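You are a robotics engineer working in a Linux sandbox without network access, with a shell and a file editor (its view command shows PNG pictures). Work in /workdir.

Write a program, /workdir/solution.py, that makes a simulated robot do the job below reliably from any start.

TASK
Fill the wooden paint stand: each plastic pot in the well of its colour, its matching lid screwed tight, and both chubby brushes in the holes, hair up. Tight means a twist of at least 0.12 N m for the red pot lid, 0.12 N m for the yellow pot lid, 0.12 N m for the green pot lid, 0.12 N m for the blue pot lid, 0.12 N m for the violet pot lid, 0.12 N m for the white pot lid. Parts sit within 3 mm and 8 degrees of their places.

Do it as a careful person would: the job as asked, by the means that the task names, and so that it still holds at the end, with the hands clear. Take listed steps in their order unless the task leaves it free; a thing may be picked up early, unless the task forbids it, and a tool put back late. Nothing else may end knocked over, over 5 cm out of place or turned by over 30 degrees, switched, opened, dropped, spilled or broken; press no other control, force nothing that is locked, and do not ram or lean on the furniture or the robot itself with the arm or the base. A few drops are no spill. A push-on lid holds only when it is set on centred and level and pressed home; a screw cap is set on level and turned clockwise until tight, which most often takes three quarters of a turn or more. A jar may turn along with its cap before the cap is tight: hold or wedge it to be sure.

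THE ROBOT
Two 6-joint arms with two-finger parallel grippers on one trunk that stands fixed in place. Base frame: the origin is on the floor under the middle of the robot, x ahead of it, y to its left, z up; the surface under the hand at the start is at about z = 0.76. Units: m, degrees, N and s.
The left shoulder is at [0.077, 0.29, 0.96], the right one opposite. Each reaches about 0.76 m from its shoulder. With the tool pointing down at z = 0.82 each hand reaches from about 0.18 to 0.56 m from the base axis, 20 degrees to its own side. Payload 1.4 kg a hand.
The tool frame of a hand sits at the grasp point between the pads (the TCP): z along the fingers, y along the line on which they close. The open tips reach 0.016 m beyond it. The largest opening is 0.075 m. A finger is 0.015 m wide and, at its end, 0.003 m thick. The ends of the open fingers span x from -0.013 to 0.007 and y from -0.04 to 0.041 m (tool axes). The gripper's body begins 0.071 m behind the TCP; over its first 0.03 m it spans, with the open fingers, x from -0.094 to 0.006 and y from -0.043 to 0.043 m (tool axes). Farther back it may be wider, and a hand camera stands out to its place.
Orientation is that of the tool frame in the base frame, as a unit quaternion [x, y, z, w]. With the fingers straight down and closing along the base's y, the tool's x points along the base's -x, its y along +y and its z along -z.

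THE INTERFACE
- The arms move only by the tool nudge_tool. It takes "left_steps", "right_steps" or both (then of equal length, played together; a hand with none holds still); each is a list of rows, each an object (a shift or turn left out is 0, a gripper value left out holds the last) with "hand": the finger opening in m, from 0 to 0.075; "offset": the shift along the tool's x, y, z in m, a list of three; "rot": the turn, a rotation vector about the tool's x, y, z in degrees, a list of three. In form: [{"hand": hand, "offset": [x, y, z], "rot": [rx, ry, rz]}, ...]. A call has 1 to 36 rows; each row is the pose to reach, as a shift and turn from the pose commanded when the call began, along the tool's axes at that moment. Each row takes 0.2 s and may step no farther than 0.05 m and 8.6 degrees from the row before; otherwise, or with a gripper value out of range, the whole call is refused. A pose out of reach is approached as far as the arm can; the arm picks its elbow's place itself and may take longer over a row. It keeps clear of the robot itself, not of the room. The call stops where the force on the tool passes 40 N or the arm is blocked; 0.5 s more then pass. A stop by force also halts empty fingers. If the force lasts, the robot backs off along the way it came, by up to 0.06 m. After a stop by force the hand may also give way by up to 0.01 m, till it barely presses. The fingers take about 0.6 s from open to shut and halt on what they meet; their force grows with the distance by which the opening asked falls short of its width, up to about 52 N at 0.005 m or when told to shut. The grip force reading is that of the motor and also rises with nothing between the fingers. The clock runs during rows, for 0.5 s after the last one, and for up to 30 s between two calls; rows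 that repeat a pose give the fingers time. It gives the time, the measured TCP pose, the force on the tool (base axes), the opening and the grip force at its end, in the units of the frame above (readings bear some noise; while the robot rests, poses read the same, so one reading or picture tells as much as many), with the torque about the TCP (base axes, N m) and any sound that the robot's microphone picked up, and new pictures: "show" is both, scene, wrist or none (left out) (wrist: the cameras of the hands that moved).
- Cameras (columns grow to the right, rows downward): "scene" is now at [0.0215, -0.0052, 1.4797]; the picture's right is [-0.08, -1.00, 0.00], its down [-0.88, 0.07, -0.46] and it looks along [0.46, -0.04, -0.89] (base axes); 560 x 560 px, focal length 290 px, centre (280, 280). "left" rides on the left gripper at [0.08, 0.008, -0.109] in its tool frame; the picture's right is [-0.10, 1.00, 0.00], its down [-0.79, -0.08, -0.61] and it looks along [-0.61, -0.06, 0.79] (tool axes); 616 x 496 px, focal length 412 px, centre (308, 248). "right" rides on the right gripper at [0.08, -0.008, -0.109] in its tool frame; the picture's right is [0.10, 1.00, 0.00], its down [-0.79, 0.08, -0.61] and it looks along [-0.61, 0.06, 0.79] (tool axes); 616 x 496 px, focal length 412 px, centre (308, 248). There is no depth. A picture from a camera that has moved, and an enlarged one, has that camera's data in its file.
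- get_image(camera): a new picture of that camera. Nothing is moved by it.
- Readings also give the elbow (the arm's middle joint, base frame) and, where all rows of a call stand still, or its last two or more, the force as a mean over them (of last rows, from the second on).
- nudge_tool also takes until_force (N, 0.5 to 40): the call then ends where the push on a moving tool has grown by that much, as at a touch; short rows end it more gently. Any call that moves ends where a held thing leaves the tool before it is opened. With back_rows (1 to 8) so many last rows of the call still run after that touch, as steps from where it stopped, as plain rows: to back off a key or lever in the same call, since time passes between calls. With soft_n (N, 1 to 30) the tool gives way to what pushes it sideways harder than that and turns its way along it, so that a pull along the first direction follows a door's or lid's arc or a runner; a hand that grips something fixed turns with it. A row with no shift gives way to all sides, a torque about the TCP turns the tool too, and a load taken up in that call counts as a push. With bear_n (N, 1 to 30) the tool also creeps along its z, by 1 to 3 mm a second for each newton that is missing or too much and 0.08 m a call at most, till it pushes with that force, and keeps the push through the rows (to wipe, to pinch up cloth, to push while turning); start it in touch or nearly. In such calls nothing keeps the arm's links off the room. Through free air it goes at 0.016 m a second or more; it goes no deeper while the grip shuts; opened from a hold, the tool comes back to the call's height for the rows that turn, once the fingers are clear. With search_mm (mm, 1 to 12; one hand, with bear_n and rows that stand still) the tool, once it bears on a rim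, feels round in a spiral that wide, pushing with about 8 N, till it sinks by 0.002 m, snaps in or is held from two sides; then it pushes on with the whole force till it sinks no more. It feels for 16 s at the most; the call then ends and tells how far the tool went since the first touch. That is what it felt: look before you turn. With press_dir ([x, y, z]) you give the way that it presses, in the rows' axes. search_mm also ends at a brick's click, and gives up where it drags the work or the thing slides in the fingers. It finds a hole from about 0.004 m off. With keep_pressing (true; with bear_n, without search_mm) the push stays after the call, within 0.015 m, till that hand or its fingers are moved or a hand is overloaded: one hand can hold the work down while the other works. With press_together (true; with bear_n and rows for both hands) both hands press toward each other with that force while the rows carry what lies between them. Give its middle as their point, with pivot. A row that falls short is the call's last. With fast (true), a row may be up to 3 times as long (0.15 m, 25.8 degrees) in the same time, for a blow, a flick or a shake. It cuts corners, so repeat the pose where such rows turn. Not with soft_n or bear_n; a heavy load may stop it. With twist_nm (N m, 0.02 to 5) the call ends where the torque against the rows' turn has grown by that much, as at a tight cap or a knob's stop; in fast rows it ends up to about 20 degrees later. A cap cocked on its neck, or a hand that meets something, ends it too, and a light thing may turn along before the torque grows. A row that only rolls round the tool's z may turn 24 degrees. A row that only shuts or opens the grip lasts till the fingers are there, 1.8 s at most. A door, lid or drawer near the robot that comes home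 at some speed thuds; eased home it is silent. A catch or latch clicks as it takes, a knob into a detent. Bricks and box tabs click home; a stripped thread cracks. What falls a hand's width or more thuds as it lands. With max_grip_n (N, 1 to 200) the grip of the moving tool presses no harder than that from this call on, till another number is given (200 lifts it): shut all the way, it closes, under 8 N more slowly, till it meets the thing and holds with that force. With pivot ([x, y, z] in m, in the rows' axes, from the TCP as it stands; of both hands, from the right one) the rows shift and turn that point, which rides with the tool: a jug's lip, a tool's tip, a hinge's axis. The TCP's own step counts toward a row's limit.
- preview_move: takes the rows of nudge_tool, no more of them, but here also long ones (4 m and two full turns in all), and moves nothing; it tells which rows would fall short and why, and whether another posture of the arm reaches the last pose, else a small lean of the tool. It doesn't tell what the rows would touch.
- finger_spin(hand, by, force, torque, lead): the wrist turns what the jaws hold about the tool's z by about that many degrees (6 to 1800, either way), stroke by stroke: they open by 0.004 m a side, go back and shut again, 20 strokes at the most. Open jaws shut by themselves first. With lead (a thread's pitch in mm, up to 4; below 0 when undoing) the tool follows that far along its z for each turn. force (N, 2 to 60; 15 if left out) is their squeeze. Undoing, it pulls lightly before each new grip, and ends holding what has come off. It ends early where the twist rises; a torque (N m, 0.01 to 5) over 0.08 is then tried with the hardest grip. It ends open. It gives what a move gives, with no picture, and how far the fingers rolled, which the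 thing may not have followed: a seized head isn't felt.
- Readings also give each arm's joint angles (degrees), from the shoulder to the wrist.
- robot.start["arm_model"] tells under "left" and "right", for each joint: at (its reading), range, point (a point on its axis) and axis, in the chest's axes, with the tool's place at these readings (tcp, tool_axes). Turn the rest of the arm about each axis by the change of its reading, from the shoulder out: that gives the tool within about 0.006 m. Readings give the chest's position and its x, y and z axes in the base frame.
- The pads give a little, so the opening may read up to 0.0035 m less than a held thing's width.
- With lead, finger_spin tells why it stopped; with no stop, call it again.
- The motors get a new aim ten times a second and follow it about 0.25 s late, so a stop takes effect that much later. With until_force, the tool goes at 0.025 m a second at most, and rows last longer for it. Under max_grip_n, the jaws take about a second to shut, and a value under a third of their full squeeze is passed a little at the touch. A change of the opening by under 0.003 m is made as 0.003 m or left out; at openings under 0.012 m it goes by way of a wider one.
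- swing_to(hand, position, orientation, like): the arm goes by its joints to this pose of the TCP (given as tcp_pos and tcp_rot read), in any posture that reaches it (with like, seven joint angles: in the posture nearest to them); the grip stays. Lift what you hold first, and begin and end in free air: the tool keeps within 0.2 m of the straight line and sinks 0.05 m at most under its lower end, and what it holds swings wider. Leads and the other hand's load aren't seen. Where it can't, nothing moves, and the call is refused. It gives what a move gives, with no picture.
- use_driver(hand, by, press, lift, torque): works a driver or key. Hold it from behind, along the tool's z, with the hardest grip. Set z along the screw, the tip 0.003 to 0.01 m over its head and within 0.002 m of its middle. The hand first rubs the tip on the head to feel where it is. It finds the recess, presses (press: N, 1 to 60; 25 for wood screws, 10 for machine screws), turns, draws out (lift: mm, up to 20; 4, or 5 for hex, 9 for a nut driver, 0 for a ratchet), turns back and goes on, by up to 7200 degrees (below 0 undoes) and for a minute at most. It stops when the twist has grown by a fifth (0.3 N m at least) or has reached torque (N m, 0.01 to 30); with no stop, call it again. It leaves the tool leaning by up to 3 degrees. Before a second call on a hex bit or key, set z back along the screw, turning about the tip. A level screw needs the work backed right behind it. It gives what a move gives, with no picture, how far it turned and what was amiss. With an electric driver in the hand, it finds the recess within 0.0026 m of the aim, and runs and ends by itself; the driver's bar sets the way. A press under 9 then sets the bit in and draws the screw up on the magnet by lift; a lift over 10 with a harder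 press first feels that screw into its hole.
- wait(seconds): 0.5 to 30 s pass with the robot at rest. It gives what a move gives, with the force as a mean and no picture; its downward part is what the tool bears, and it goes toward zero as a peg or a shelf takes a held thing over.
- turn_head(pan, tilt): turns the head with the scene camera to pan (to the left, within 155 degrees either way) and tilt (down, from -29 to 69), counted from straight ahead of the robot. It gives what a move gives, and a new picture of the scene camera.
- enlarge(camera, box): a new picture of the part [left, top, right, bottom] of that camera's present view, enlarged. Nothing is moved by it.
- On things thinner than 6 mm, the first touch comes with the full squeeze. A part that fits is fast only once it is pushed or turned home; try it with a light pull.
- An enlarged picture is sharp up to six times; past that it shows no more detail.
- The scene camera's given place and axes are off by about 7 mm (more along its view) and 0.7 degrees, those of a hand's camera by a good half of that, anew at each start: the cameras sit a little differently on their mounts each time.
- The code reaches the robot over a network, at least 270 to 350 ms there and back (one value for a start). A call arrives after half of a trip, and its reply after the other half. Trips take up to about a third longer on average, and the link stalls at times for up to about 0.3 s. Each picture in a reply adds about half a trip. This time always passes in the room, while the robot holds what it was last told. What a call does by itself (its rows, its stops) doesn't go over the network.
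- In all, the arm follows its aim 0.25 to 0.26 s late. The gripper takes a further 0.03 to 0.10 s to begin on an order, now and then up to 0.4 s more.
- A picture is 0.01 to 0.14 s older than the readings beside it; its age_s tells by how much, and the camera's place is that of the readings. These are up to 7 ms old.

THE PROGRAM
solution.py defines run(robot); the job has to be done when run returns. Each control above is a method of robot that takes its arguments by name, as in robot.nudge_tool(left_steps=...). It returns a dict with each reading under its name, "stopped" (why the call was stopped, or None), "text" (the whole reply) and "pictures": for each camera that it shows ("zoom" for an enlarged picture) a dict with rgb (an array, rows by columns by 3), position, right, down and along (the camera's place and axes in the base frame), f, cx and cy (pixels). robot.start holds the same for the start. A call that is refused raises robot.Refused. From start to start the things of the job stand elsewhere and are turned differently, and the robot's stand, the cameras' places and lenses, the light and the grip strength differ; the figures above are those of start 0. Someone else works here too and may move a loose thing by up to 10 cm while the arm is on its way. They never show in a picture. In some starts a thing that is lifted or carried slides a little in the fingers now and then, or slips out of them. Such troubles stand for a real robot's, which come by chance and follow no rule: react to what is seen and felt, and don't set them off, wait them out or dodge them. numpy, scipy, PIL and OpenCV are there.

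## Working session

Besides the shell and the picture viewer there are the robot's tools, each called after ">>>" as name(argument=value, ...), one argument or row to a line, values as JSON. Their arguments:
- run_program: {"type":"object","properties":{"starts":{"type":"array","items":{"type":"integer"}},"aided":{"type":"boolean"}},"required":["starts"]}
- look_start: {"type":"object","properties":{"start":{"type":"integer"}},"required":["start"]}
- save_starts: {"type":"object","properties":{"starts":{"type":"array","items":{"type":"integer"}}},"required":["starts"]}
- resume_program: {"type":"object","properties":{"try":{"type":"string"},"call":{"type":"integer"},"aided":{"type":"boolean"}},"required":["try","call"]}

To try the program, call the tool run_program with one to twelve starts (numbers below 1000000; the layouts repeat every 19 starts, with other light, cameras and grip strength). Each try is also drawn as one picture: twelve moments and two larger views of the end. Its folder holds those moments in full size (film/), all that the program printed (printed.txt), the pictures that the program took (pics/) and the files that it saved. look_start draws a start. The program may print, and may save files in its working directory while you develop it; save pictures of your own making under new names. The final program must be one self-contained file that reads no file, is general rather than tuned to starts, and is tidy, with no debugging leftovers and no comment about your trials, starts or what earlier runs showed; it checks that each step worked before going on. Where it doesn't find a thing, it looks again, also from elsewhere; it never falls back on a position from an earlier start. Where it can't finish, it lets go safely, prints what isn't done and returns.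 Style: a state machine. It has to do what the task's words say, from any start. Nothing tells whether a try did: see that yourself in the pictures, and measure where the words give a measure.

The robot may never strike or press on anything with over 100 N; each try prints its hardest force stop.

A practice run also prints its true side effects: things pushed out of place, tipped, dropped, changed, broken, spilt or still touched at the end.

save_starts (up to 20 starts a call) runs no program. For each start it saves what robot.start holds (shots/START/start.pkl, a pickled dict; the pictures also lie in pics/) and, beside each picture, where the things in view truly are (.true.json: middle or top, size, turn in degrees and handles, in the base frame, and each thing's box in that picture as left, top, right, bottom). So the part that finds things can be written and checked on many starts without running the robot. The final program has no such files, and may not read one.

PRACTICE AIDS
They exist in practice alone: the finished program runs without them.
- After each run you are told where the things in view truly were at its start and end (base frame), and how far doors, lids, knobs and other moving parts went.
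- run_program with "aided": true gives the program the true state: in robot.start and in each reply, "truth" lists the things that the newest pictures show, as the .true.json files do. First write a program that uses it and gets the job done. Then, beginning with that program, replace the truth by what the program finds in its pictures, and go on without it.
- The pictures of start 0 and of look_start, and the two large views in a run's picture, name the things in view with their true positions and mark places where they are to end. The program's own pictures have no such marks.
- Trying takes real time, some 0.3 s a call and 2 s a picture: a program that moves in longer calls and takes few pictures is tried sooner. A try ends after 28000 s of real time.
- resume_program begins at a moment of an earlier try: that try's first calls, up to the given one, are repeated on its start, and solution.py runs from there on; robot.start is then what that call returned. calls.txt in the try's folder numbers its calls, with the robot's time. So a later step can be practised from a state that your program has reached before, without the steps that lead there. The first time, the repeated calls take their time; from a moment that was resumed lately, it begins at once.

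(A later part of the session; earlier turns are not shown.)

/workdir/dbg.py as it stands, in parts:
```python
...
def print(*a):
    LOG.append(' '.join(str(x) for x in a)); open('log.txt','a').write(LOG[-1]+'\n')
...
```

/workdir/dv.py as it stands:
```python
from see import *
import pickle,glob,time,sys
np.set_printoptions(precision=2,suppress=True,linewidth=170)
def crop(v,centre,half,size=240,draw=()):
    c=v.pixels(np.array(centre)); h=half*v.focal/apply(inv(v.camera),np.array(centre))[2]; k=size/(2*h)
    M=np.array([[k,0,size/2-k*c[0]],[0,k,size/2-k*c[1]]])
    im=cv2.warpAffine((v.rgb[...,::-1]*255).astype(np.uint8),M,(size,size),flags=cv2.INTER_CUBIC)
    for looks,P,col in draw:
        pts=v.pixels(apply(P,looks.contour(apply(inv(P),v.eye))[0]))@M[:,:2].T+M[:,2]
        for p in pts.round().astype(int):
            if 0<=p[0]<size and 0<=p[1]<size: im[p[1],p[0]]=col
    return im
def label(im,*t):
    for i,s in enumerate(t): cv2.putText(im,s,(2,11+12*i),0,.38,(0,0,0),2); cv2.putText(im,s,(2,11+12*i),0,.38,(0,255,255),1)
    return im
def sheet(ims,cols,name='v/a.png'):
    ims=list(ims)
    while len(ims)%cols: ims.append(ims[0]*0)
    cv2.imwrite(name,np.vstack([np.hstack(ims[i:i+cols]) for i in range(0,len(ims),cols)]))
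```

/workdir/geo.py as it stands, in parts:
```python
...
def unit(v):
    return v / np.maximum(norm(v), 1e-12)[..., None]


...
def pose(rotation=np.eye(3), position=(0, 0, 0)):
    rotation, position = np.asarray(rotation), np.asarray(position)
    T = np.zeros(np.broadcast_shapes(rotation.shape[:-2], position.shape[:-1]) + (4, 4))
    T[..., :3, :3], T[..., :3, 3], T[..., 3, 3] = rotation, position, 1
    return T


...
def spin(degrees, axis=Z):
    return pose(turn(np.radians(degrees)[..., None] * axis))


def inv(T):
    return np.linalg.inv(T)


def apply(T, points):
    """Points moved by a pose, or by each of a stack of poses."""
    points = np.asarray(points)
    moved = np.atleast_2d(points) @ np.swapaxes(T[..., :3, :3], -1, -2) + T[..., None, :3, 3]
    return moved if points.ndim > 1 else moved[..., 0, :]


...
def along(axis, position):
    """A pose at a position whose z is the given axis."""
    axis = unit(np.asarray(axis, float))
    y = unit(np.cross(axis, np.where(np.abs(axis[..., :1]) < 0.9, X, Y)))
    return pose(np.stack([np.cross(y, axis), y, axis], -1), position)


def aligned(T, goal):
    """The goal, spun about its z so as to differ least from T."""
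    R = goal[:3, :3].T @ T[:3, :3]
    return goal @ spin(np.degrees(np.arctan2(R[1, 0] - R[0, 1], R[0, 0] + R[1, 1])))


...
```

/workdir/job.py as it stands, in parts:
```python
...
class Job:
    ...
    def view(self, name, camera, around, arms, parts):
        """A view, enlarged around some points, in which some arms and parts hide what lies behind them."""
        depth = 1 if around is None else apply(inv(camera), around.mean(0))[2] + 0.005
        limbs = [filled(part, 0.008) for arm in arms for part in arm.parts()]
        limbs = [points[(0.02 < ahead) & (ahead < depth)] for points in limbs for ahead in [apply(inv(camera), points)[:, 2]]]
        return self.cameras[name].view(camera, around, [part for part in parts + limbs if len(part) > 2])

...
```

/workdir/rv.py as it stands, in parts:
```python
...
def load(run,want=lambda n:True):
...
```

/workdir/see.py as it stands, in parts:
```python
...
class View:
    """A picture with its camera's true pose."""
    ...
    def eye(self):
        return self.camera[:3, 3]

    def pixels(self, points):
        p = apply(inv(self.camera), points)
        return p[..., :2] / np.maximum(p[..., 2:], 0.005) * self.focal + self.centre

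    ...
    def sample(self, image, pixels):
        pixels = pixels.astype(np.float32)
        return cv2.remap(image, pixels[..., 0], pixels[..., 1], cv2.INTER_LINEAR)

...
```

View /workdir/v/a.png

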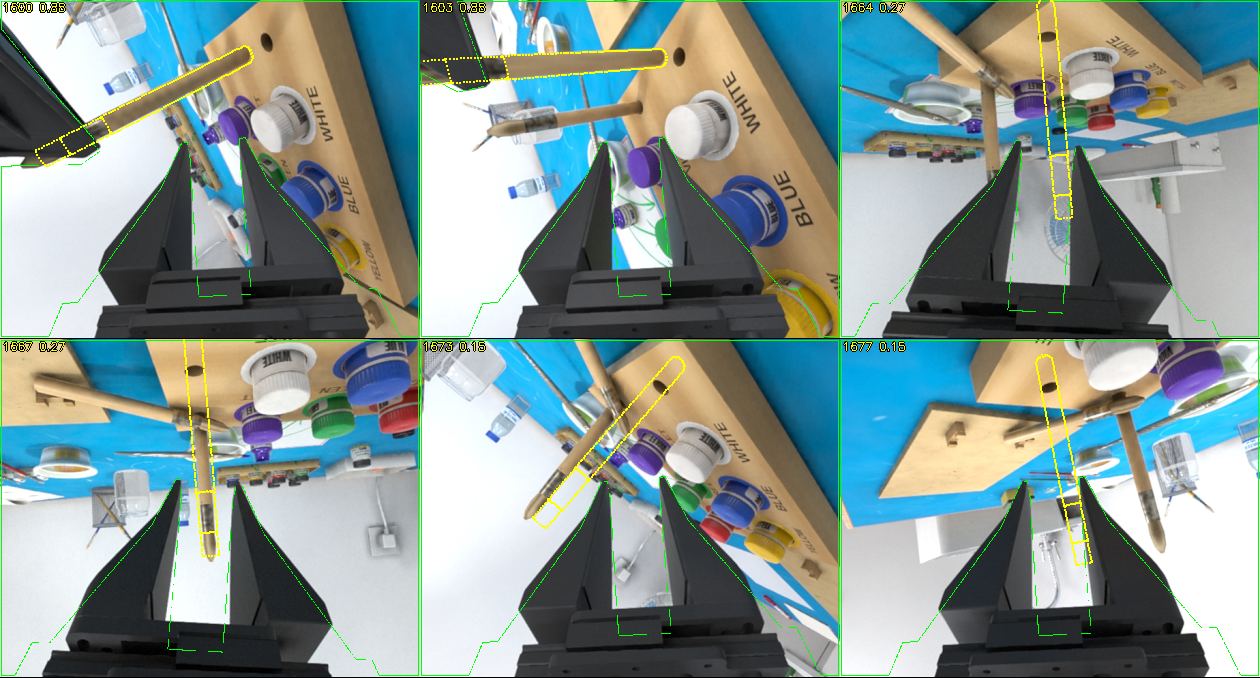

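```bash
cd /workdir; grep "INSERT.*brush" runs/0{37,48,49}_*/log.txt | sed 's/runs.//; s/.log.txt:  / /; s/INSERT//; s/chubby brush//; s/beside//' | awk '{print}' | cut -c1-130 | sort -t'[' -k3 | awk '{print}' | grep "grip \[ *[34]" | cut -c1-128; echo; grep "INSERT.*brush" runs/0{37,48,49}_*/log.txt | grep -v "grip \[ *[34]" | grep -v "pecks 1$\|beside \[0. 0.\]" | cut -c6-170;  grep "INSERT.*brush" runs/0{37,48,49}_*/log.txt | grep -v "grip \[ *[34]" | wc -l
```

```text
037_start6 #1871  right  True [ 0.6  0.6 -0.8] tilt 0.4 grip [38.1 -0.4 25.6] lean -61/-0.5 w 10.2  [0. 0.]
037_start1 #1191  left  True [-0.2 -0.2 -1.8] tilt 0.5 grip [38.8  2.6 27. ] lean -60/0.1 w 10.1  [0. 0.]
037_start16 #1365  right  True [ 0.9 -1.2 -2.2] tilt 1.7 grip [39.1  0.7 10.3] lean -90/-0.4 w 10.0  [-0.9 -1.8]
049_start105 #1540  left  True [ 0.2 -1.6 -0.7] tilt 0.4 grip [39.2  1.8 22.4] lean -67/-0.1 w 10.2 pecks 1
037_start11 #1615  left  True [ 1.2 -2.  -1.2] tilt 1.5 grip [39.8  1.5 13.4] lean -75/0.1 w 10.4  [0. 0.]
049_start104 #1546  left  True [ 2.1 -1.   0.1] tilt 1.0 grip [39.9  0.2 19.8] lean -82/-0.1 w 10.1 pecks 1
048_start13 #1650  left  True [ 0.1 -1.  -0.7] tilt 0.9 grip [40.   2.3  5.8] lean -90/-0.3 w 10.0  [0. 0.]
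049_start108 #1677  left  True [ 1.3 -1.8 -0.7] tilt 0.5 grip [40.4  0.7 17.2] lean -81/0.7 w 10.3 pecks 1
048_start14 #1466  left  True [ 1.7 -2.  -0.1] tilt 1.4 grip [40.8  1.8 14.5] lean -84/0.5 w 10.1  [0. 0.]
049_start111 #1531  right  True [-0.4 -0.1 -1.1] tilt 1.5 grip [40.9  0.7  3.4] lean -92/-0.0 w 10.1 pecks 1
048_start8 #1149  right  True [ 2.2  2.8 -0.9] tilt 1.0 grip [41.  -1.  12.1] lean -81/-0.1 w 10.0  [0. 0.]
049_start107 #1485  left  True [ 1.5 -1.5  0.1] tilt 0.8 grip [41.1  1.3 13.2] lean -82/0.4 w 10.2 pecks 1
048_start3 #1381  right  True [ 1.1  1.7 -0.3] tilt 1.4 grip [41.1 -1.2 10.5] lean -82/-0.2 w 10.1  [0. 0.]
037_start15 #1327  left  True [ 1.4 -1.4 -0.5] tilt 1.1 grip [41.4  1.1 10. ] lean -82/0.5 w 10.1  [0. 0.]
049_start111 #1477  right  True [ 0.3  0.1 -0.6] tilt 0.5 grip [41.4 -1.1 16. ] lean -75/-0.1 w 10.3 pecks 1
037_start3 #1284  left  True [ 3.3 -4.5 -0.4] tilt 1.8 grip [41.6  1.9 10.7] lean -82/0.2 w 10.1  [ 0.9 -1.8]
049_start110 #1517  left  True [ 0.2  0.3 -0.5] tilt 1.0 grip [41.8  1.2 10.6] lean -84/0.3 w 10.3 pecks 1
049_start100 #1710  left  False [ 1.2  1.4 39.2] tilt 0.4 grip [41.9  2.1 13.6] lean -83/0.2 w 10.1 pecks 7
049_start110 #1573  right  True [ 1.1  1.2 -0.3] tilt 1.1 grip [42.  -2.2 10.1] lean -82/-0.2 w 10.3 pecks 1
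037_start3 #1222  right  True [ 1.6  0.9 -0.4] tilt 1.5 grip [42.1 -1.2 12.5] lean -82/-0.3 w 10.1  [0. 0.]
049_start106 #1578  right  True [1.  1.8 0. ] tilt 1.3 grip [42.1 -2.3 16.4] lean -75/-0.0 w 10.3 pecks 1
048_start12 #1591  left  True [ 1.9 -2.6 -0.4] tilt 1.4 grip [42.2  1.   9. ] lean -83/0.4 w 10.2  [0. 0.]
048_start18 #1368  left  True [ 1.2 -0.2 -0.2] tilt 0.8 grip [42.4  2.   6.6] lean -90/0.7 w 10.3  [0. 0.]
049_start106 #1514  left  True [ 1.7 -0.9 -0.5] tilt 0.7 grip [42.5  0.6 10.6] lean -82/0.5 w 10.0 pecks 1
048_start9 #1314  left  True [ 0.5 -1.2 -0.9] tilt 1.2 grip [42.5  2.5  5.4] lean -91/-0.0 w 10.1  [0. 0.]
048_start18 #1313  left  True [-0.5 -0.7 -0.7] tilt 0.2 grip [42.6  0.9 16.7] lean -75/0.6 w 10.3  [0. 0.]
037_start9 #1235  left  True [ 1.5 -2.6 -0.8] tilt 1.3 grip [42.7  3.4 19.4] lean -82/-0.1 w 10.1  [0. 0.]
048_start15 #1409  left  True [ 1.4 -2.2 -0.7] tilt 1.5 grip [42.8  1.4  9.7] lean -84/0.4 w 10.2  [0. 0.]
049_start107 #1540  right  True [ 1.   2.  -0.9] tilt 1.4 grip [42.8 -2.  16.5] lean -82/-0.1 w 10.2 pecks 1
048_start15 #1356  right  True [0.8 0.9 0.1] tilt 1.4 grip [43.  -1.2 10.1] lean -84/-0.2 w 10.2  [0. 0.]
037_start12 #2096  right  True [ 0.7  2.  -1. ] tilt 1.7 grip [43.  -1.4 17.9] lean -83/-0.1 w 10.2  [0. 0.]
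037_start6 #1801  left  True [ 0.5  0.8 -1. ] tilt 1.0 grip [43.3  2.4 11.5] lean -83/-0.4 w 10.2  [-1.4  1.4]
037_start10 #1320  left  True [ 1.1 -1.  -0.3] tilt 1.7 grip [43.4  2.8 13.7] lean -84/-0.2 w 10.2  [-1.4  1.4]
048_start2 #1302  right  True [ 1.4  2.  -0.7] tilt 1.4 grip [43.6 -1.7 15.2] lean -83/-0.0 w 10.1  [0. 0.]
037_start11 #1509  right  True [ 0.6  0.9 -0.2] tilt 1.8 grip [43.8 -0.6 11.3] lean -82/0.0 w 10.2  [0. 0.]
048_start5 #1631  left  True [ 3.1 -0.8 -0.6] tilt 0.9 grip [43.9  2.4 12.6] lean -83/0.4 w 10.2  [0. 0.]
037_start4 #1445  left  True [ 1.4  0.4 -1.1] tilt 1.4 grip [43.9  2.8  4.6] lean -91/-0.7 w 10.3  [0. 0.]
048_start12 #1541  right  True [ 1.6  0.8 -0.3] tilt 1.1 grip [43.9 -2.4 16.1] lean -84/-0.2 w 9.9  [0. 0.]
048_start9 #1259  right  True [ 1.3  0.8 -0.6] tilt 1.0 grip [44.  -2.6 11.1] lean -83/0.0 w 10.1  [0. 0.]
049_start102 #1755  left  True [-0.5 -1.5 -0.9] tilt 0.7 grip [44.1 -1.5 10.9] lean -85/0.5 w 10.1 pecks 1
048_start7 #1595  left  True [ 1.3 -1.2  0.4] tilt 1.0 grip [44.2  0.9 10.3] lean -83/1.0 w 10.1  [0. 0.]
049_start103 #1434  right  True [ 1.2  1.7 -0.5] tilt 1.1 grip [44.3 -0.3 11. ] lean -83/-0.6 w 10.1 pecks 1
037_start9 #1187  right  True [ 2.2  1.6 -0.4] tilt 1.6 grip [44.6 -2.1 13.8] lean -83/0.3 w 10.1  [0. 0.]
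048_start14 #1409  right  True [1.3 2.3 0.1] tilt 1.3 grip [44.9 -2.9 11.6] lean -81/-0.4 w 10.1  [0. 0.]
048_start8 #1198  left  True [ 1.2 -2.   0.9] tilt 1.6 grip [45.1  2.4 11.1] lean -86/0.3 w 10.0  [0. 0.]
037_start4 #1393  left  True [ 2.2 -0.5 -1. ] tilt 1.2 grip [45.2  4.2 10.7] lean -82/-0.0 w 10.3  [0. 0.]
049_start108 #1730  right  True [ 2.8  2.4 -0.1] tilt 2.1 grip [45.5 -0.5 12.9] lean -83/-0.5 w 10.3 pecks 1
049_start109 #1464  right  True [ 2.   1.9 -0.1] tilt 1.1 grip [45.6 -1.1 19.7] lean -81/-0.5 w 10.0 pecks 1
037_start8 #1216  left  True [ 4.2 -3.2 -0.2] tilt 1.4 grip [45.7  0.6 14.3] lean -83/0.8 w 10.0  [ 1.5 -1.4]
037_start1 #1285  left  True [ 3.1 -0.4 -0.5] tilt 1.7 grip [45.7  0.8  5.6] lean -91/0.4 w 10.1  [0. 0.]
037_start12 #2156  left  True [ 2.4 -2.7 -0.2] tilt 1.4 grip [45.7  1.8 13. ] lean -84/0.3 w 9.9  [0. 0.]
048_start13 #1597  right  True [ 1.3  1.8 -0.2] tilt 1.8 grip [45.8 -0.9 12.7] lean -83/-0.3 w 10.2  [0. 0.]
049_start104 #1656  right  True [ -2.4  -0.1 -11.2] tilt 0.7 grip [46.1 -2.1 12.6] lean -83/-0.1 w 10.1 pecks 4
048_start3 #1435  left  True [ 2.1 -2.3 -2.8] tilt 1.1 grip [46.3  0.7 10.9] lean -83/0.3 w 10.1  [0. 0.]
048_start17 #1863  right  True [ 0.2  1.  -0.7] tilt 1.0 grip [46.6 -2.2 10.5] lean -85/-0.6 w 10.3  [0. 0.]
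048_start17 #1913  left  True [ 0.1 -2.3 -0.2] tilt 1.3 grip [48.   1.7 12.5] lean -83/0.2 w 10.3  [0. 0.]
048_start2 #1356  left  True [ 0.1 -0.8 -4.7] tilt 0.4 grip [48.7  1.7  6.3] lean -89/0.6 w 10.1  [0. 0.]

12
```

```bash
cd /workdir; cat > t41.py <<'E'
from rv import *
import glob,pickle,sys
out=[]
for run in sorted(glob.glob('runs/04[89]_*')):
    C=[c for c in pickle.load(open(run+'/cases.pkl','rb')) if c[0]=='find_near' and c[3][0]=='lid' and c[5][0] is not None]
    V=load(run[5:],lambda n:n in {c[1][0] for c in C})
    for c in C:
        v=V[c[1][0]]
        out.append(dict(run=run[5:],n=c[1],rgb=cv2.imencode('.jpg',(v.rgb*255).round().astype(np.uint8),[1,97])[1],cam=c[2][0],f=v.focal,c=v.centre,open=np.packbits(v.open>0),thing=c[3],args=c[4],res=c[5],truth=c[6]))
pickle.dump(out,open('lids.pkl','wb')); print(len(out))
E
python3 t41.py
cat > t42.py <<'E'
from dv import *
import pickle,sys
np.set_printoptions(precision=1,suppress=True,linewidth=170)
def views():
    for d in pickle.load(open('lids.pkl','rb')):
        im=cv2.imdecode(d['rgb'],1); v=View(dict(rgb=im,f=d['f'],cx=d['c'][0]+.5,cy=d['c'][1]+.5),d['cam']); v.open=np.unpackbits(d['open'])[:im[...,0].size].reshape(im.shape[:2]).astype(np.float32)
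        yield d,v
def band(view,place):
    facing=aligned(pose(along(Z,0*Z)[:3,:3]),np.eye(4)); e=apply(inv(place),view.eye)
    a=np.degrees(np.arctan2(e[1],e[0]))+np.arange(-45,45,0.5)
    pts=apply(place@spin(a),np.array([[0.0181,0,z] for z in np.linspace(-0.004,0.003,8)]))
    return view.sample(view.hsv[2],view.pixels(pts))
def mirror(view,place):
    s=unit(view.eye-place[:3,3]); a=place[:3,2]; return along(2*(a@s)*s-a,place[:3,3])
if __name__=='__main__':
    S=[];ims=[]
    for d,v in views():
        p=d['res'][0]; b=band(v,p).mean(1); f=np.abs(np.fft.rfft((b-b.mean())*np.hanning(len(b))))/b.mean(); S.append(f[:30])
    print((np.median(S,0)*100).round())
E
python3 t42.py
```

```text
452
[ 85. 280.  93.  21.  14.  12.  12.  12.  13.  18.  33. 106. 131.  78.  21.  10.   8.   7.   7.   7.   7.   8.   9.  11.  12.   8.   5.   4.   4.   4.]
```

```bash
cd /workdir && ls && mkdir -p old/v8 && cp geo.py plan.py hand.py see.py job.py dbg.py old/v8/ && wc -l geo.py plan.py hand.py see.py job.py dbg.py && cat geo.py plan.py
```

```text
a.txt
b.txt
build.sh
cal.pkl
dbg.py
ds.py
dv.py
e1.py
e2.py
e3.py
e4.py
e5.py
e6.py
e7.py
ed.py
ed1.py
ed2.py
exp.py
geo.py
hand.py
job.py
kin.py
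lib.py
lids.pkl
m1.py
m2.py
m3.py
m4.py
m5.py
m6.py
mk.sh
o23.pkl
off.py
old
pics
plan.py
pots.pkl
refs.pkl
runs
rv.py
see.py
sheet.py
shots
solution.py
start0
t1.py
t10.py
t11.py
t12.py
t13.py
t14.py
t15.py
t16.py
t17.py
t18.py
t19.py
t2.py
t20.py
t21.py
t22.py
t23.py
t24.py
t25.py
t26.py
t27.py
t28.py
t29.py
t3.py
t30.py
t31.py
t32.py
t33.py
t34.py
t35.py
t36.py
t37.py
t38.py
t39.py
t4.py
t40.py
t41.py
t42.py
t5.py
t6.py
t7.py
t8.py
t9.py
v
vis.py
x1.py
x2.py
x3.py
x4.py
x5.py
x6.py
x7.py
   203 geo.py
   154 plan.py
   193 hand.py
   513 see.py
   786 job.py
   161 dbg.py
  2010 total
from collections import Counter
from copy import copy
from itertools import combinations, product

import cv2
import numpy as np
from numpy.lib.stride_tricks import sliding_window_view
from scipy.ndimage import maximum_filter
from scipy.optimize import least_squares
from scipy.spatial import ConvexHull
from scipy.spatial.transform import Rotation

# ---------------------------------------------------------------- geometry

X, Y, Z = np.eye(3)
DOWN = np.diag([-1.0, 1.0, -1.0])


def norm(v):
    return np.linalg.norm(v, axis=-1)


def unit(v):
    return v / np.maximum(norm(v), 1e-12)[..., None]


def angle(a, b):
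    return np.degrees(np.arccos(np.clip((unit(a) * unit(b)).sum(-1), -1, 1)))


def ramp(x, zero, one):
    return np.clip((x - zero) / (one - zero), 0, 1)


def turn(vector):
    """Rotation matrix, or a stack of them, for a rotation vector."""
    vector = np.asarray(vector, float)
    return Rotation.from_rotvec(vector.reshape(-1, 3)).as_matrix().reshape(vector.shape + (3,))


def pose(rotation=np.eye(3), position=(0, 0, 0)):
    rotation, position = np.asarray(rotation), np.asarray(position)
    T = np.zeros(np.broadcast_shapes(rotation.shape[:-2], position.shape[:-1]) + (4, 4))
    T[..., :3, :3], T[..., :3, 3], T[..., 3, 3] = rotation, position, 1
    return T


def shift(position):
    return pose(position=position)


def spin(degrees, axis=Z):
    return pose(turn(np.radians(degrees)[..., None] * axis))


def inv(T):
    return np.linalg.inv(T)


def apply(T, points):
    """Points moved by a pose, or by each of a stack of poses."""
    points = np.asarray(points)
    moved = np.atleast_2d(points) @ np.swapaxes(T[..., :3, :3], -1, -2) + T[..., None, :3, 3]
    return moved if points.ndim > 1 else moved[..., 0, :]


def twist(x):
    """Pose for a shift and a rotation vector."""
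    return pose(turn(x[..., 3:6]), x[..., :3])


def untwist(T):
    return np.concatenate([T[..., :3, 3], Rotation.from_matrix(T[..., :3, :3]).as_rotvec()], -1)


def along(axis, position):
    """A pose at a position whose z is the given axis."""
    axis = unit(np.asarray(axis, float))
    y = unit(np.cross(axis, np.where(np.abs(axis[..., :1]) < 0.9, X, Y)))
    return pose(np.stack([np.cross(y, axis), y, axis], -1), position)


def aligned(T, goal):
    """The goal, spun about its z so as to differ least from T."""
    R = goal[:3, :3].T @ T[:3, :3]
    return goal @ spin(np.degrees(np.arctan2(R[1, 0] - R[0, 1], R[0, 0] + R[1, 1])))


def line(A, B, step):
    """Poses on the straight way from A to B, at most a step apart."""
    way = untwist(inv(A) @ B)
    count = int(max(norm(way[:3]) / step, np.degrees(norm(way[3:])) / min(7, 500 * step))) + 1
    return A @ twist(np.linspace(0, 1, count + 1)[1:, None] * way)


def box(low, high):
    return np.array(list(product(*zip(low, high))))


def circle(radius, height=0.0, count=48):
    a = np.arange(count) * 2 * np.pi / count
    return np.stack([radius * np.cos(a), radius * np.sin(a), height + 0 * a], -1)


def directions(tilts, step):
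    """Axes at these tilts from upright, about a step in degrees apart."""
    return np.vstack([circle(np.sin(tilt), np.cos(tilt), max(1, round(360 / step * np.sin(tilt)))) for tilt in np.radians(tilts)])


# ---------------------------------------------------------------- arm model

SHOULDER_OUT, UPPER_ARM, FOREARM, WRIST = 0.02, 0.264, 0.2523, 0.0739
FOREARM_BEND = np.radians(13.76)
WRIST_TO_TCP = np.array([0.044, 0, 0.1664])
JOINT_LOW = np.radians([-130, -80, 28, -87, -81, -117])
JOINT_HIGH = np.radians([130, 115, 170, 87, 81, 117])


def links(q):
    """Elbow, wrist and tool for joint angles, seen from the arm's root."""
    yaw = turn(q[..., :1] * Z)
    pitches = np.cumsum(q[..., 1:4], -1) - [0, FOREARM_BEND, 0]
    upper, fore, hand = (yaw @ turn(pitches[..., i, None] * Y) for i in range(3))
    elbow = SHOULDER_OUT * yaw[..., 0] + UPPER_ARM * upper[..., 2]
    wrist = elbow + FOREARM * fore[..., 2]
    tool = hand @ turn(q[..., 4:5] * X) @ turn(q[..., 5:] * Z)
    return elbow, wrist, pose(tool, wrist + WRIST * hand[..., 2] + tool @ WRIST_TO_TCP)


def joint_angles(T):
    """Joint angles for a tool pose seen from the arm's root; the elbow is up, and stretches no farther than it may."""
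    centre = T[..., :3, 3] - T[..., :3, :3] @ WRIST_TO_TCP
    yaw = np.arctan2(centre[..., 1], centre[..., 0])
    R = turn(-yaw[..., None] * Z) @ T[..., :3, :3]
    pitch = np.arctan2(R[..., 0, 2], R[..., 2, 2]) % (2 * np.pi)
    side = -np.arcsin(np.clip(R[..., 1, 2], -1, 1))
    roll = np.arctan2(R[..., 1, 0], R[..., 1, 1])
    out = norm(centre[..., :2]) - SHOULDER_OUT - WRIST * np.sin(pitch)
    up = centre[..., 2] - WRIST * np.cos(pitch)
    bend = np.arccos(np.clip((out**2 + up**2 - UPPER_ARM**2 - FOREARM**2) / (2 * UPPER_ARM * FOREARM), -1, 1))
    bend = np.maximum(bend, JOINT_LOW[2] - FOREARM_BEND)
    lift = np.arctan2(out, up) - np.arctan2(FOREARM * np.sin(bend), UPPER_ARM + FOREARM * np.cos(bend))
    elbow = bend + FOREARM_BEND
    return np.stack([yaw, lift, elbow, pitch - lift - elbow, side, roll], -1)


class ArmModel:
    """Where the tool truly is for a reading: root, joint, sag and camera-mount errors, learnt from pictures."""

    MEAN = np.r_[np.zeros(12), np.radians([0.03, 0.05, 0.4, 0.4]), np.zeros(6)]
    SPREAD = np.r_[[0.01] * 3, np.radians([1, 1, 1, 0.7, 1.2, 1.5, 2.5, 2.5, 2.5]),
                   np.radians([0.05, 0.15, 0.3, 0.4]), [0.004] * 3, np.radians([0.35] * 3)]

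    def __init__(self, root, mount):
        self.root, self.nominal_mount = shift(root), mount
        self.errors = self.MEAN

    @property
    def mount(self):
        return self.nominal_mount @ twist(self.errors[16:])

    def bend(self, q):
        """How far the joints truly stand from their readings."""
        elbow, wrist, tool = links(q)
        hand = apply(tool, [-0.04, 0, -0.11])
        radial = turn(q[..., :1] * Z)[..., 0]
        e, w, h = ((p * radial).sum(-1) for p in (elbow, wrist, hand))
        sideways = -np.cross(radial, hand)[..., 2] * np.cos(q[..., 1:4].sum(-1))
        load = [0 * e, 11 * e + 13 * w + 11 * h, 13 * (w - e) + 11 * (h - e), 11 * (h - w), 7 * sideways, 0 * e]
        return self.errors[6:12] + np.stack(load, -1) * np.r_[0, self.errors[12:16], 0]

    def joints_read(self, read):
        return joint_angles(inv(self.root) @ read)

    def read(self, q):
        return self.root @ links(q)[2]

    def true(self, q):
        return self.root @ twist(self.errors[:6]) @ links(q + self.bend(q))[2]

    def joints(self, true):
        """The joint readings at which the tool has this true pose."""
        q = joint_angles(inv(self.root @ twist(self.errors[:6])) @ true)
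        return q - self.bend(q - self.errors[6:12])

    def margin(self, true):
        """Degrees to the nearest joint limit, leaving the sag aside."""
        q = joint_angles(inv(self.root @ twist(self.errors[:6])) @ true) - self.errors[6:12]
        return np.degrees(np.minimum(q - JOINT_LOW, JOINT_HIGH - q).min(-1))

    def learn(self, q, cameras):
        """Fits the errors to true camera poses at joint readings; gives the worst miss in metres."""
        weight = 1 / np.r_[[0.0006] * 3, np.radians([0.12] * 3)]

        def misses(errors):
            self.errors = errors
            return untwist(self.nominal_mount @ inv(cameras) @ self.true(q) @ self.mount @ inv(self.nominal_mount))

        def misfit(errors):
            return np.r_[(misses(errors) * weight).ravel(), (errors - self.MEAN) / self.SPREAD]

        best = least_squares(misfit, self.errors, x_scale=self.SPREAD, loss='soft_l1', f_scale=3, max_nfev=10).x
        return norm(misses(best)[:, :3]).max()
from geo import *

# ---------------------------------------------------------------- the things, in the frame that the stand sets

TABLE, BOARD, ON_RESTS, STAND_TOP = 0.76, 0.768, 0.784, 0.788
STAND_HALF = np.array([0.075, 0.125])
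WELLS = {'red': (0.045, 0.087), 'green': (0.045, 0.022), 'violet': (0.045, -0.043),
         'yellow': (-0.026, 0.087), 'blue': (-0.026, 0.022), 'white': (-0.026, -0.043)}
HOLES = [(0.04, -0.1), (-0.03, -0.1)]
WELL_DEPTH, HOLE_DEPTH = 0.013, 0.022

# Radius and ends along the axis, which points to the mouth, the lid's top or the hair. A jar is a pot with its lid.
SIZES = {'pot': (0.018, -0.019, 0.019), 'lid': (0.0185, -0.006, 0.006),
         'jar': (0.0185, -0.019, 0.021), 'brush': (0.006, -0.078, 0.078)}
FERRULE = 0.041


class Thing:
    def __init__(self, kind, colour, place):
        self.kind, self.colour, self.pose = kind, colour, place

    def __str__(self):
        return f'{self.colour} {self.kind}'

    @property
    def radius(self):
        return SIZES[self.kind][0]

    @property
    def opening(self):
        """How wide the fingers open for it."""
        return 2 * self.radius + 0.016

    @property
    def mark(self):
        """The point by which it is spotted."""
        return apply(self.pose, FERRULE * Z * (self.kind == 'brush'))

    def outline(self):
        """Points on its surface, in its own frame."""
        radius, low, high = SIZES[self.kind]
        return np.vstack([circle(radius, z, 8) for z in np.linspace(low, high, int((high - low) / 0.015) + 2)])

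    def bottom(self):
        return apply(self.pose, self.outline())[:, 2].min()

    def distance(self, points):
        radius, low, high = SIZES[self.kind]
        p = apply(inv(self.pose), points)
        return np.maximum(norm(p[..., :2]) - radius, np.abs(p[..., 2] - (low + high) / 2) - (high - low) / 2)

    def overlaps(self, other):
        return any(a.distance(apply(b.pose, 0.6 * b.outline())).min() < 0 for a, b in ((self, other), (other, self)))


class Solid:
    """A convex obstacle given by its corners."""

    def __init__(self, corners):
        self.corners = corners
        self.planes = np.unique(ConvexHull(corners).equations.round(6), axis=0)

    def distance(self, points):
        return (points @ self.planes[:, :3].T + self.planes[:, 3]).max(-1)


def hand_parts(opening):
    """Corners of the convex parts of a hand in its tool frame, the fingers first."""
    def section(side, z, back, thickness):
        return [(x, side * (opening / 2 + y), z) for x in (back, 0.006) for y in (0, thickness)]

    levels = [(0.016, -0.006, 0.003), (-0.02, -0.041, 0.009), (-0.071, -0.097, 0.028)]
    fingers = [np.array(section(side, *a) + section(side, *b)) for a, b in zip(levels, levels[1:]) for side in (1, -1)]
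    return fingers + [box((-0.097, -0.045, -0.105), (0.008, 0.045, -0.071)),
                      box((-0.08, -0.036, -0.21), (-0.008, 0.036, -0.105)),
                      box((0.008, -0.014, -0.125), (0.07, 0.014, -0.1)),
                      box((0.07, -0.022, -0.136), (0.104, 0.022, -0.1))]


def filled(corners, step):
    """Points on and in a convex part."""
    return np.vstack([np.linspace(a, b, int(norm(a - b) / step) + 2) for a, b in combinations(corners, 2)])


def hand_outline(opening):
    """Points on and in a hand, in its tool frame."""
    points = np.vstack([filled(part, 0.014) for part in hand_parts(opening)])
    corners = np.vstack(hand_parts(opening))
    return np.vstack([corners, points[np.unique(np.round(points / 0.014), axis=0, return_index=True)[1]]])


def clearance(tools, outline, obstacles, floor=TABLE, enough=0.02):
    """For each tool pose, how far the outline stays from the floor and the obstacles."""
    gap = np.minimum((tools[:, 2, :3] @ outline.T).min(1) + tools[:, 2, 3] - floor, enough)
    free = np.flatnonzero(gap > 0)
    points = apply(tools[free], outline).reshape(-1, 3)
    owner = np.repeat(free, len(outline))
    hulls = [o.corners if isinstance(o, Solid) else apply(o.pose, o.outline()) for o in obstacles]
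    low = points[:, 2] < max([hull[:, 2].max() for hull in hulls], default=0) + enough
    points, owner = points[low], owner[low]
    for obstacle, hull in zip(obstacles, hulls):
        near = ((points > hull.min(0) - enough) & (points < hull.max(0) + enough)).all(1)
        np.minimum.at(gap, owner[near], obstacle.distance(points[near]))
    return gap


# ---------------------------------------------------------------- grasps

APPROACH, HOVER = 0.06, 0.045
SPINS = spin(np.arange(0, 360, 10.0))


def make_grasps(kind, places):
    """Tool poses in a thing's frame, up to a spin about its axis, and their merits.

    They lean every way from the axis, at places given as (height on the axis, distance ahead of the TCP, merit).
    """
    tools, merits = [], []
    palm = [Solid(part) for part in hand_parts(0)[4:]]
    outline = Thing(kind, None, None).outline()
    for lean, (height, ahead, merit) in product(np.arange(-180, 180, 7.5), places):
        tool = pose(DOWN, height * Z) @ spin(lean, Y) @ shift(-ahead * Z)
        if min(part.distance(apply(inv(tool), outline)).min() for part in palm) > 0.008:
            tools.append(tool)
            merits.append(merit - 0.3 * abs(np.sin(np.radians(lean))) * (kind != 'brush'))
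    return np.array(tools), np.array(merits)


GRASPS = {
    'pot': make_grasps('pot', [(-0.008, 0.008, -0.1), (-0.002, 0.008, 0)]),
    'lid': make_grasps('lid', [(h, 0.01, -30 * abs(h - 0.002)) for h in (-0.002, 0, 0.002, 0.004)]),
    'jar': make_grasps('jar', [(-0.008, 0.008, -0.1), (0.015, 0.009, 0)]),
    'brush': make_grasps('brush', [(h, a, -20 * abs(a - 0.006) - 5 * abs(h))
                                   for h in (-0.04, -0.02, 0, 0.042) for a in (0.006, 0.012)]),
}


def rate(model, tools, opening, obstacles, floor):
    """Merit of working at each tool pose: room at the joints and around the hand; -inf where there is none."""
    shape, tools = tools.shape[:-2], tools.reshape(-1, 4, 4)
    merits = np.full(len(tools), -np.inf)
    keep = np.flatnonzero(model.margin(tools) > 2)
    back = tools[keep] @ shift(-APPROACH * Z)
    margin = np.min([model.margin(T) for T in (tools[keep], back, shift(HOVER * Z) @ tools[keep])], 0)
    keep, back, margin = keep[margin > 2], back[margin > 2], margin[margin > 2]
    outline = hand_outline(opening)
    gap = clearance(tools[keep], outline, [], floor)
    keep, back, margin = keep[gap > 0], back[gap > 0], margin[gap > 0]
    tips = outline[:, 2] > 0.008
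    gap = np.min([clearance(T, outline[~tips], obstacles, floor) for T in (tools[keep], back)], 0)
    tip_gap = clearance(tools[keep], outline[tips], obstacles, floor - 0.002)
    merit = ramp(margin, 0, 12) + ramp(gap, 0, 0.008) + 0.5 * ramp(tip_gap, 0, 0.004)
    merits[keep] = np.where((gap > 0.002) & (tip_gap > 0.001), merit, -np.inf)
    return merits.reshape(shape)
```

```bash
cd /workdir && cat hand.py
```

```text
from plan import *

# ---------------------------------------------------------------- arms

STROKE_STEP = 6.0
WRIST_FROM_TOOL = np.array([-0.044, 0, -0.24])
ARM_STIFFNESS, WRIST_STIFFNESS = 300, 9


class Trouble(Exception):
    """A step did not work."""


def camera_pose(picture):
    axes = np.array([picture['right'], picture['down'], picture['along']]).T
    return pose(Rotation.from_matrix(axes).as_matrix(), picture['position'])


class Arm:
    """One arm, moved in true poses of its tool."""

    def __init__(self, robot, side, readings):
        self.robot, self.side, self.readings = robot, side, readings
        self.sign = 1 if side == 'left' else -1
        self.command = self.read
        self.model = ArmModel([0.06, 0.3 * self.sign, 0.96], inv(self.read) @ camera_pose(robot.start['pictures'][side]))
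        self.rest = joint_angles(pose(DOWN, [0.27, 0, 0.04])) + np.radians([72 * self.sign, 0, 0, 0, 0, 0])
        self.lag = np.zeros(6)
        self.load = self.grip = None

    @property
    def read(self):
        return pose(Rotation.from_quat(self.readings[self.side + '_tcp_rot']).as_matrix(), self.readings[self.side + '_tcp_pos'])

    @property
    def joints(self):
        return self.model.joints_read(self.read)

    @property
    def tool(self):
        return self.model.true(self.joints)

    @property
    def aim(self):
        return self.model.true(self.model.joints_read(self.command))

    @property
    def camera(self):
        return self.tool @ self.model.mount

    @property
    def opening(self):
        return self.readings[self.side + '_grip_width']

    @property
    def torque(self):
        return np.dot(self.readings[self.side + '_moment'], self.read[:3, 2])

    @property
    def load_pose(self):
        return self.tool @ self.grip

    def outline(self):
        """Points on the hand and its load, in the tool frame."""
        load = [apply(self.grip, self.load.outline())] if self.load else []
        return np.vstack([hand_outline(self.opening), *load])

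    def parts(self):
        """Corners of the convex parts of the hand and the arm."""
        joints = [*apply(self.model.root, [0 * Z, *links(self.joints)[:2]]), apply(self.tool, WRIST_FROM_TOOL + 0.04 * Z)]
        ball = 0.048 * directions([0, 60, 120, 180], 60)
        return [apply(self.tool, part) for part in hand_parts(self.opening)] + [np.r_[a + ball, b + ball] for a, b in zip(joints, joints[1:])]

    def nudge(self, rows):
        """After a stop, or a row out of reach, the robot counts from where the tool has got to."""
        reply = self.robot.nudge_tool(**{self.side + '_steps': rows})
        self.readings.update(reply)
        if reply['stopped'] or 'out of reach' in reply['text']:
            self.command = self.read
            raise Trouble(f"the {self.side} arm {reply['stopped'] or 'fell short'}")

    def go(self, path):
        """Goes through true poses, a row for each."""
        aims = [self.command]
        for aim in self.model.read(np.clip(self.model.joints(path), JOINT_LOW, JOINT_HIGH)):
            aims.extend(line(aims[-1], aim, 0.04))
        for first in range(1, len(aims), 24):
            part = np.array(aims[first:first + 24])
            ways, self.command = untwist(inv(self.command) @ part), part[-1]
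            self.nudge([{'offset': way[:3].tolist(), 'rot': np.degrees(way[3:]).tolist()} for way in ways])

    def move(self, goal, step=0.015):
        self.go(line(self.aim, goal, step))

    def glide(self, goal, stage=0.01):
        """Goes straight to a pose in short stages, aiming off by as much as the joints have been lagging."""
        way = line(self.tool, goal, stage / 2)
        for part in np.array_split(way, (len(way) + 1) // 2):
            lag = self.model.joints_read(self.command) - self.joints
            self.lag = 0.7 * lag + 0.3 * self.lag
            self.go(self.model.true(self.model.joints(part) + self.lag))

    def press(self, depth):
        """Aims lower by a depth, slowly; the soft joints turn that into about 0.3 N a millimetre."""
        self.move(shift(-depth * Z) @ self.aim, 0.0025)

    def bear(self, aim, forces):
        """Aims off from a pose by as much as the arm and the wrist give way when the load bears with each of some forces."""
        wrist = apply(aim, WRIST_FROM_TOOL)
        bends = turn(np.cross(self.load_pose[:3, 3] - wrist, forces) / WRIST_STIFFNESS)
        self.go(pose(bends, wrist + forces / ARM_STIFFNESS) @ shift(-wrist) @ aim)

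    def way_to(self, goal, obstacles, must=False):
        """The lowest way to a pose that clears the obstacles; else None or, if it must be, the best one."""
        outline, start = self.outline(), self.aim

        def gaps(poses):
            return np.minimum(*(clearance(shift(-sag * Z) @ poses, outline, obstacles) for sag in (0, 0.008)))

        def reached(poses):
            return np.clip(self.model.joints(poses), JOINT_LOW, JOINT_HIGH)

        def way(height):
            def raised(T):
                return shift(np.maximum(0, height - apply(T, outline)[..., 2].min(-1))[..., None] * Z) @ T

            a, b = reached(raised(start)), reached(raised(goal))
            across = self.model.true(np.linspace(a, b, int(np.degrees(np.abs(b - a).max()) / 4) + 2))
            return self.model.true(reached(np.vstack([line(start, raised(start), 0.02), raised(across),
                                                      line(raised(goal), goal, 0.02)])))

        ends = gaps(np.array([start, goal]))
        wanted = min(0.012, ends.min() - 0.001)
        short = norm(goal[:3, 3] - start[:3, 3]) < 0.08
        tried = []
        for height in [TABLE] * int(short) + [0.825, 0.86, 0.9, 0.94, 0.98]:
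            path = way(height)
            tried.append((gaps(path).min(), path))
            if tried[-1][0] >= wanted:
                break
        gap, path = max(tried, key=lambda entry: entry[0])
        return path if must or gap > min(0, ends[0], max(ends[1], -0.002)) - 0.004 else None

    def travel(self, path):
        if path is None:
            raise Trouble(f'the {self.side} arm finds no free way')
        self.go(path)
        miss = untwist(inv(self.command) @ self.read)
        if norm(miss[:3]) > 0.03 or norm(miss[3:]) > 0.12:
            self.command = self.read
            raise Trouble(f'the {self.side} arm has not arrived')

    def stroke(self, place, grasp, obstacles):
        """The longest run of clockwise spins of a place through which the hand can keep a grasp."""
        spins = spin(-np.arange(0, 720, STROKE_STEP))
        tools = place @ spins @ grasp
        barred = (self.model.margin(tools) < 5) | (clearance(tools, hand_outline(0.053), obstacles) < 0.004)
        runs = np.split(spins, np.flatnonzero(barred))
        return max((run[1:] for run in runs), key=len)

    def park(self, obstacles):
        if np.abs(self.joints - self.rest).max() > 0.1:
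            self.travel(self.way_to(self.model.true(self.rest), obstacles, True))

    def settle(self):
        self.readings.update(self.robot.wait(seconds=0.5))

    def set_opening(self, opening):
        self.nudge([{'hand': opening}] * 2)

    def fits(self, thing):
        return 0.72 * 2 * thing.radius - 0.001 < self.opening < 2 * thing.radius + 0.002

    def check_grip(self, thing):
        if not self.fits(thing):
            raise Trouble(f'the {self.side} hand, {1000 * self.opening:.0f} mm open, does not hold the {thing}')

    def shut_on(self, thing):
        """Grips a thing, which the pads centre and square up between them."""
        self.set_opening(0)
        self.check_grip(thing)
        seen = inv(self.tool) @ thing.pose
        self.load, self.grip = thing, along(seen[:3, 2] * [1, 0, 1], seen[:3, 3] * [1, 0, 1])

    def release(self):
        """Opens the hand and draws it back."""
        thing, self.load = self.load, None
        thing.pose = self.load_pose
        self.withdraw(thing.opening)

    def withdraw(self, opening):
        self.set_opening(opening)
        self.move(self.aim @ shift(-APPROACH * Z), 0.01)
```

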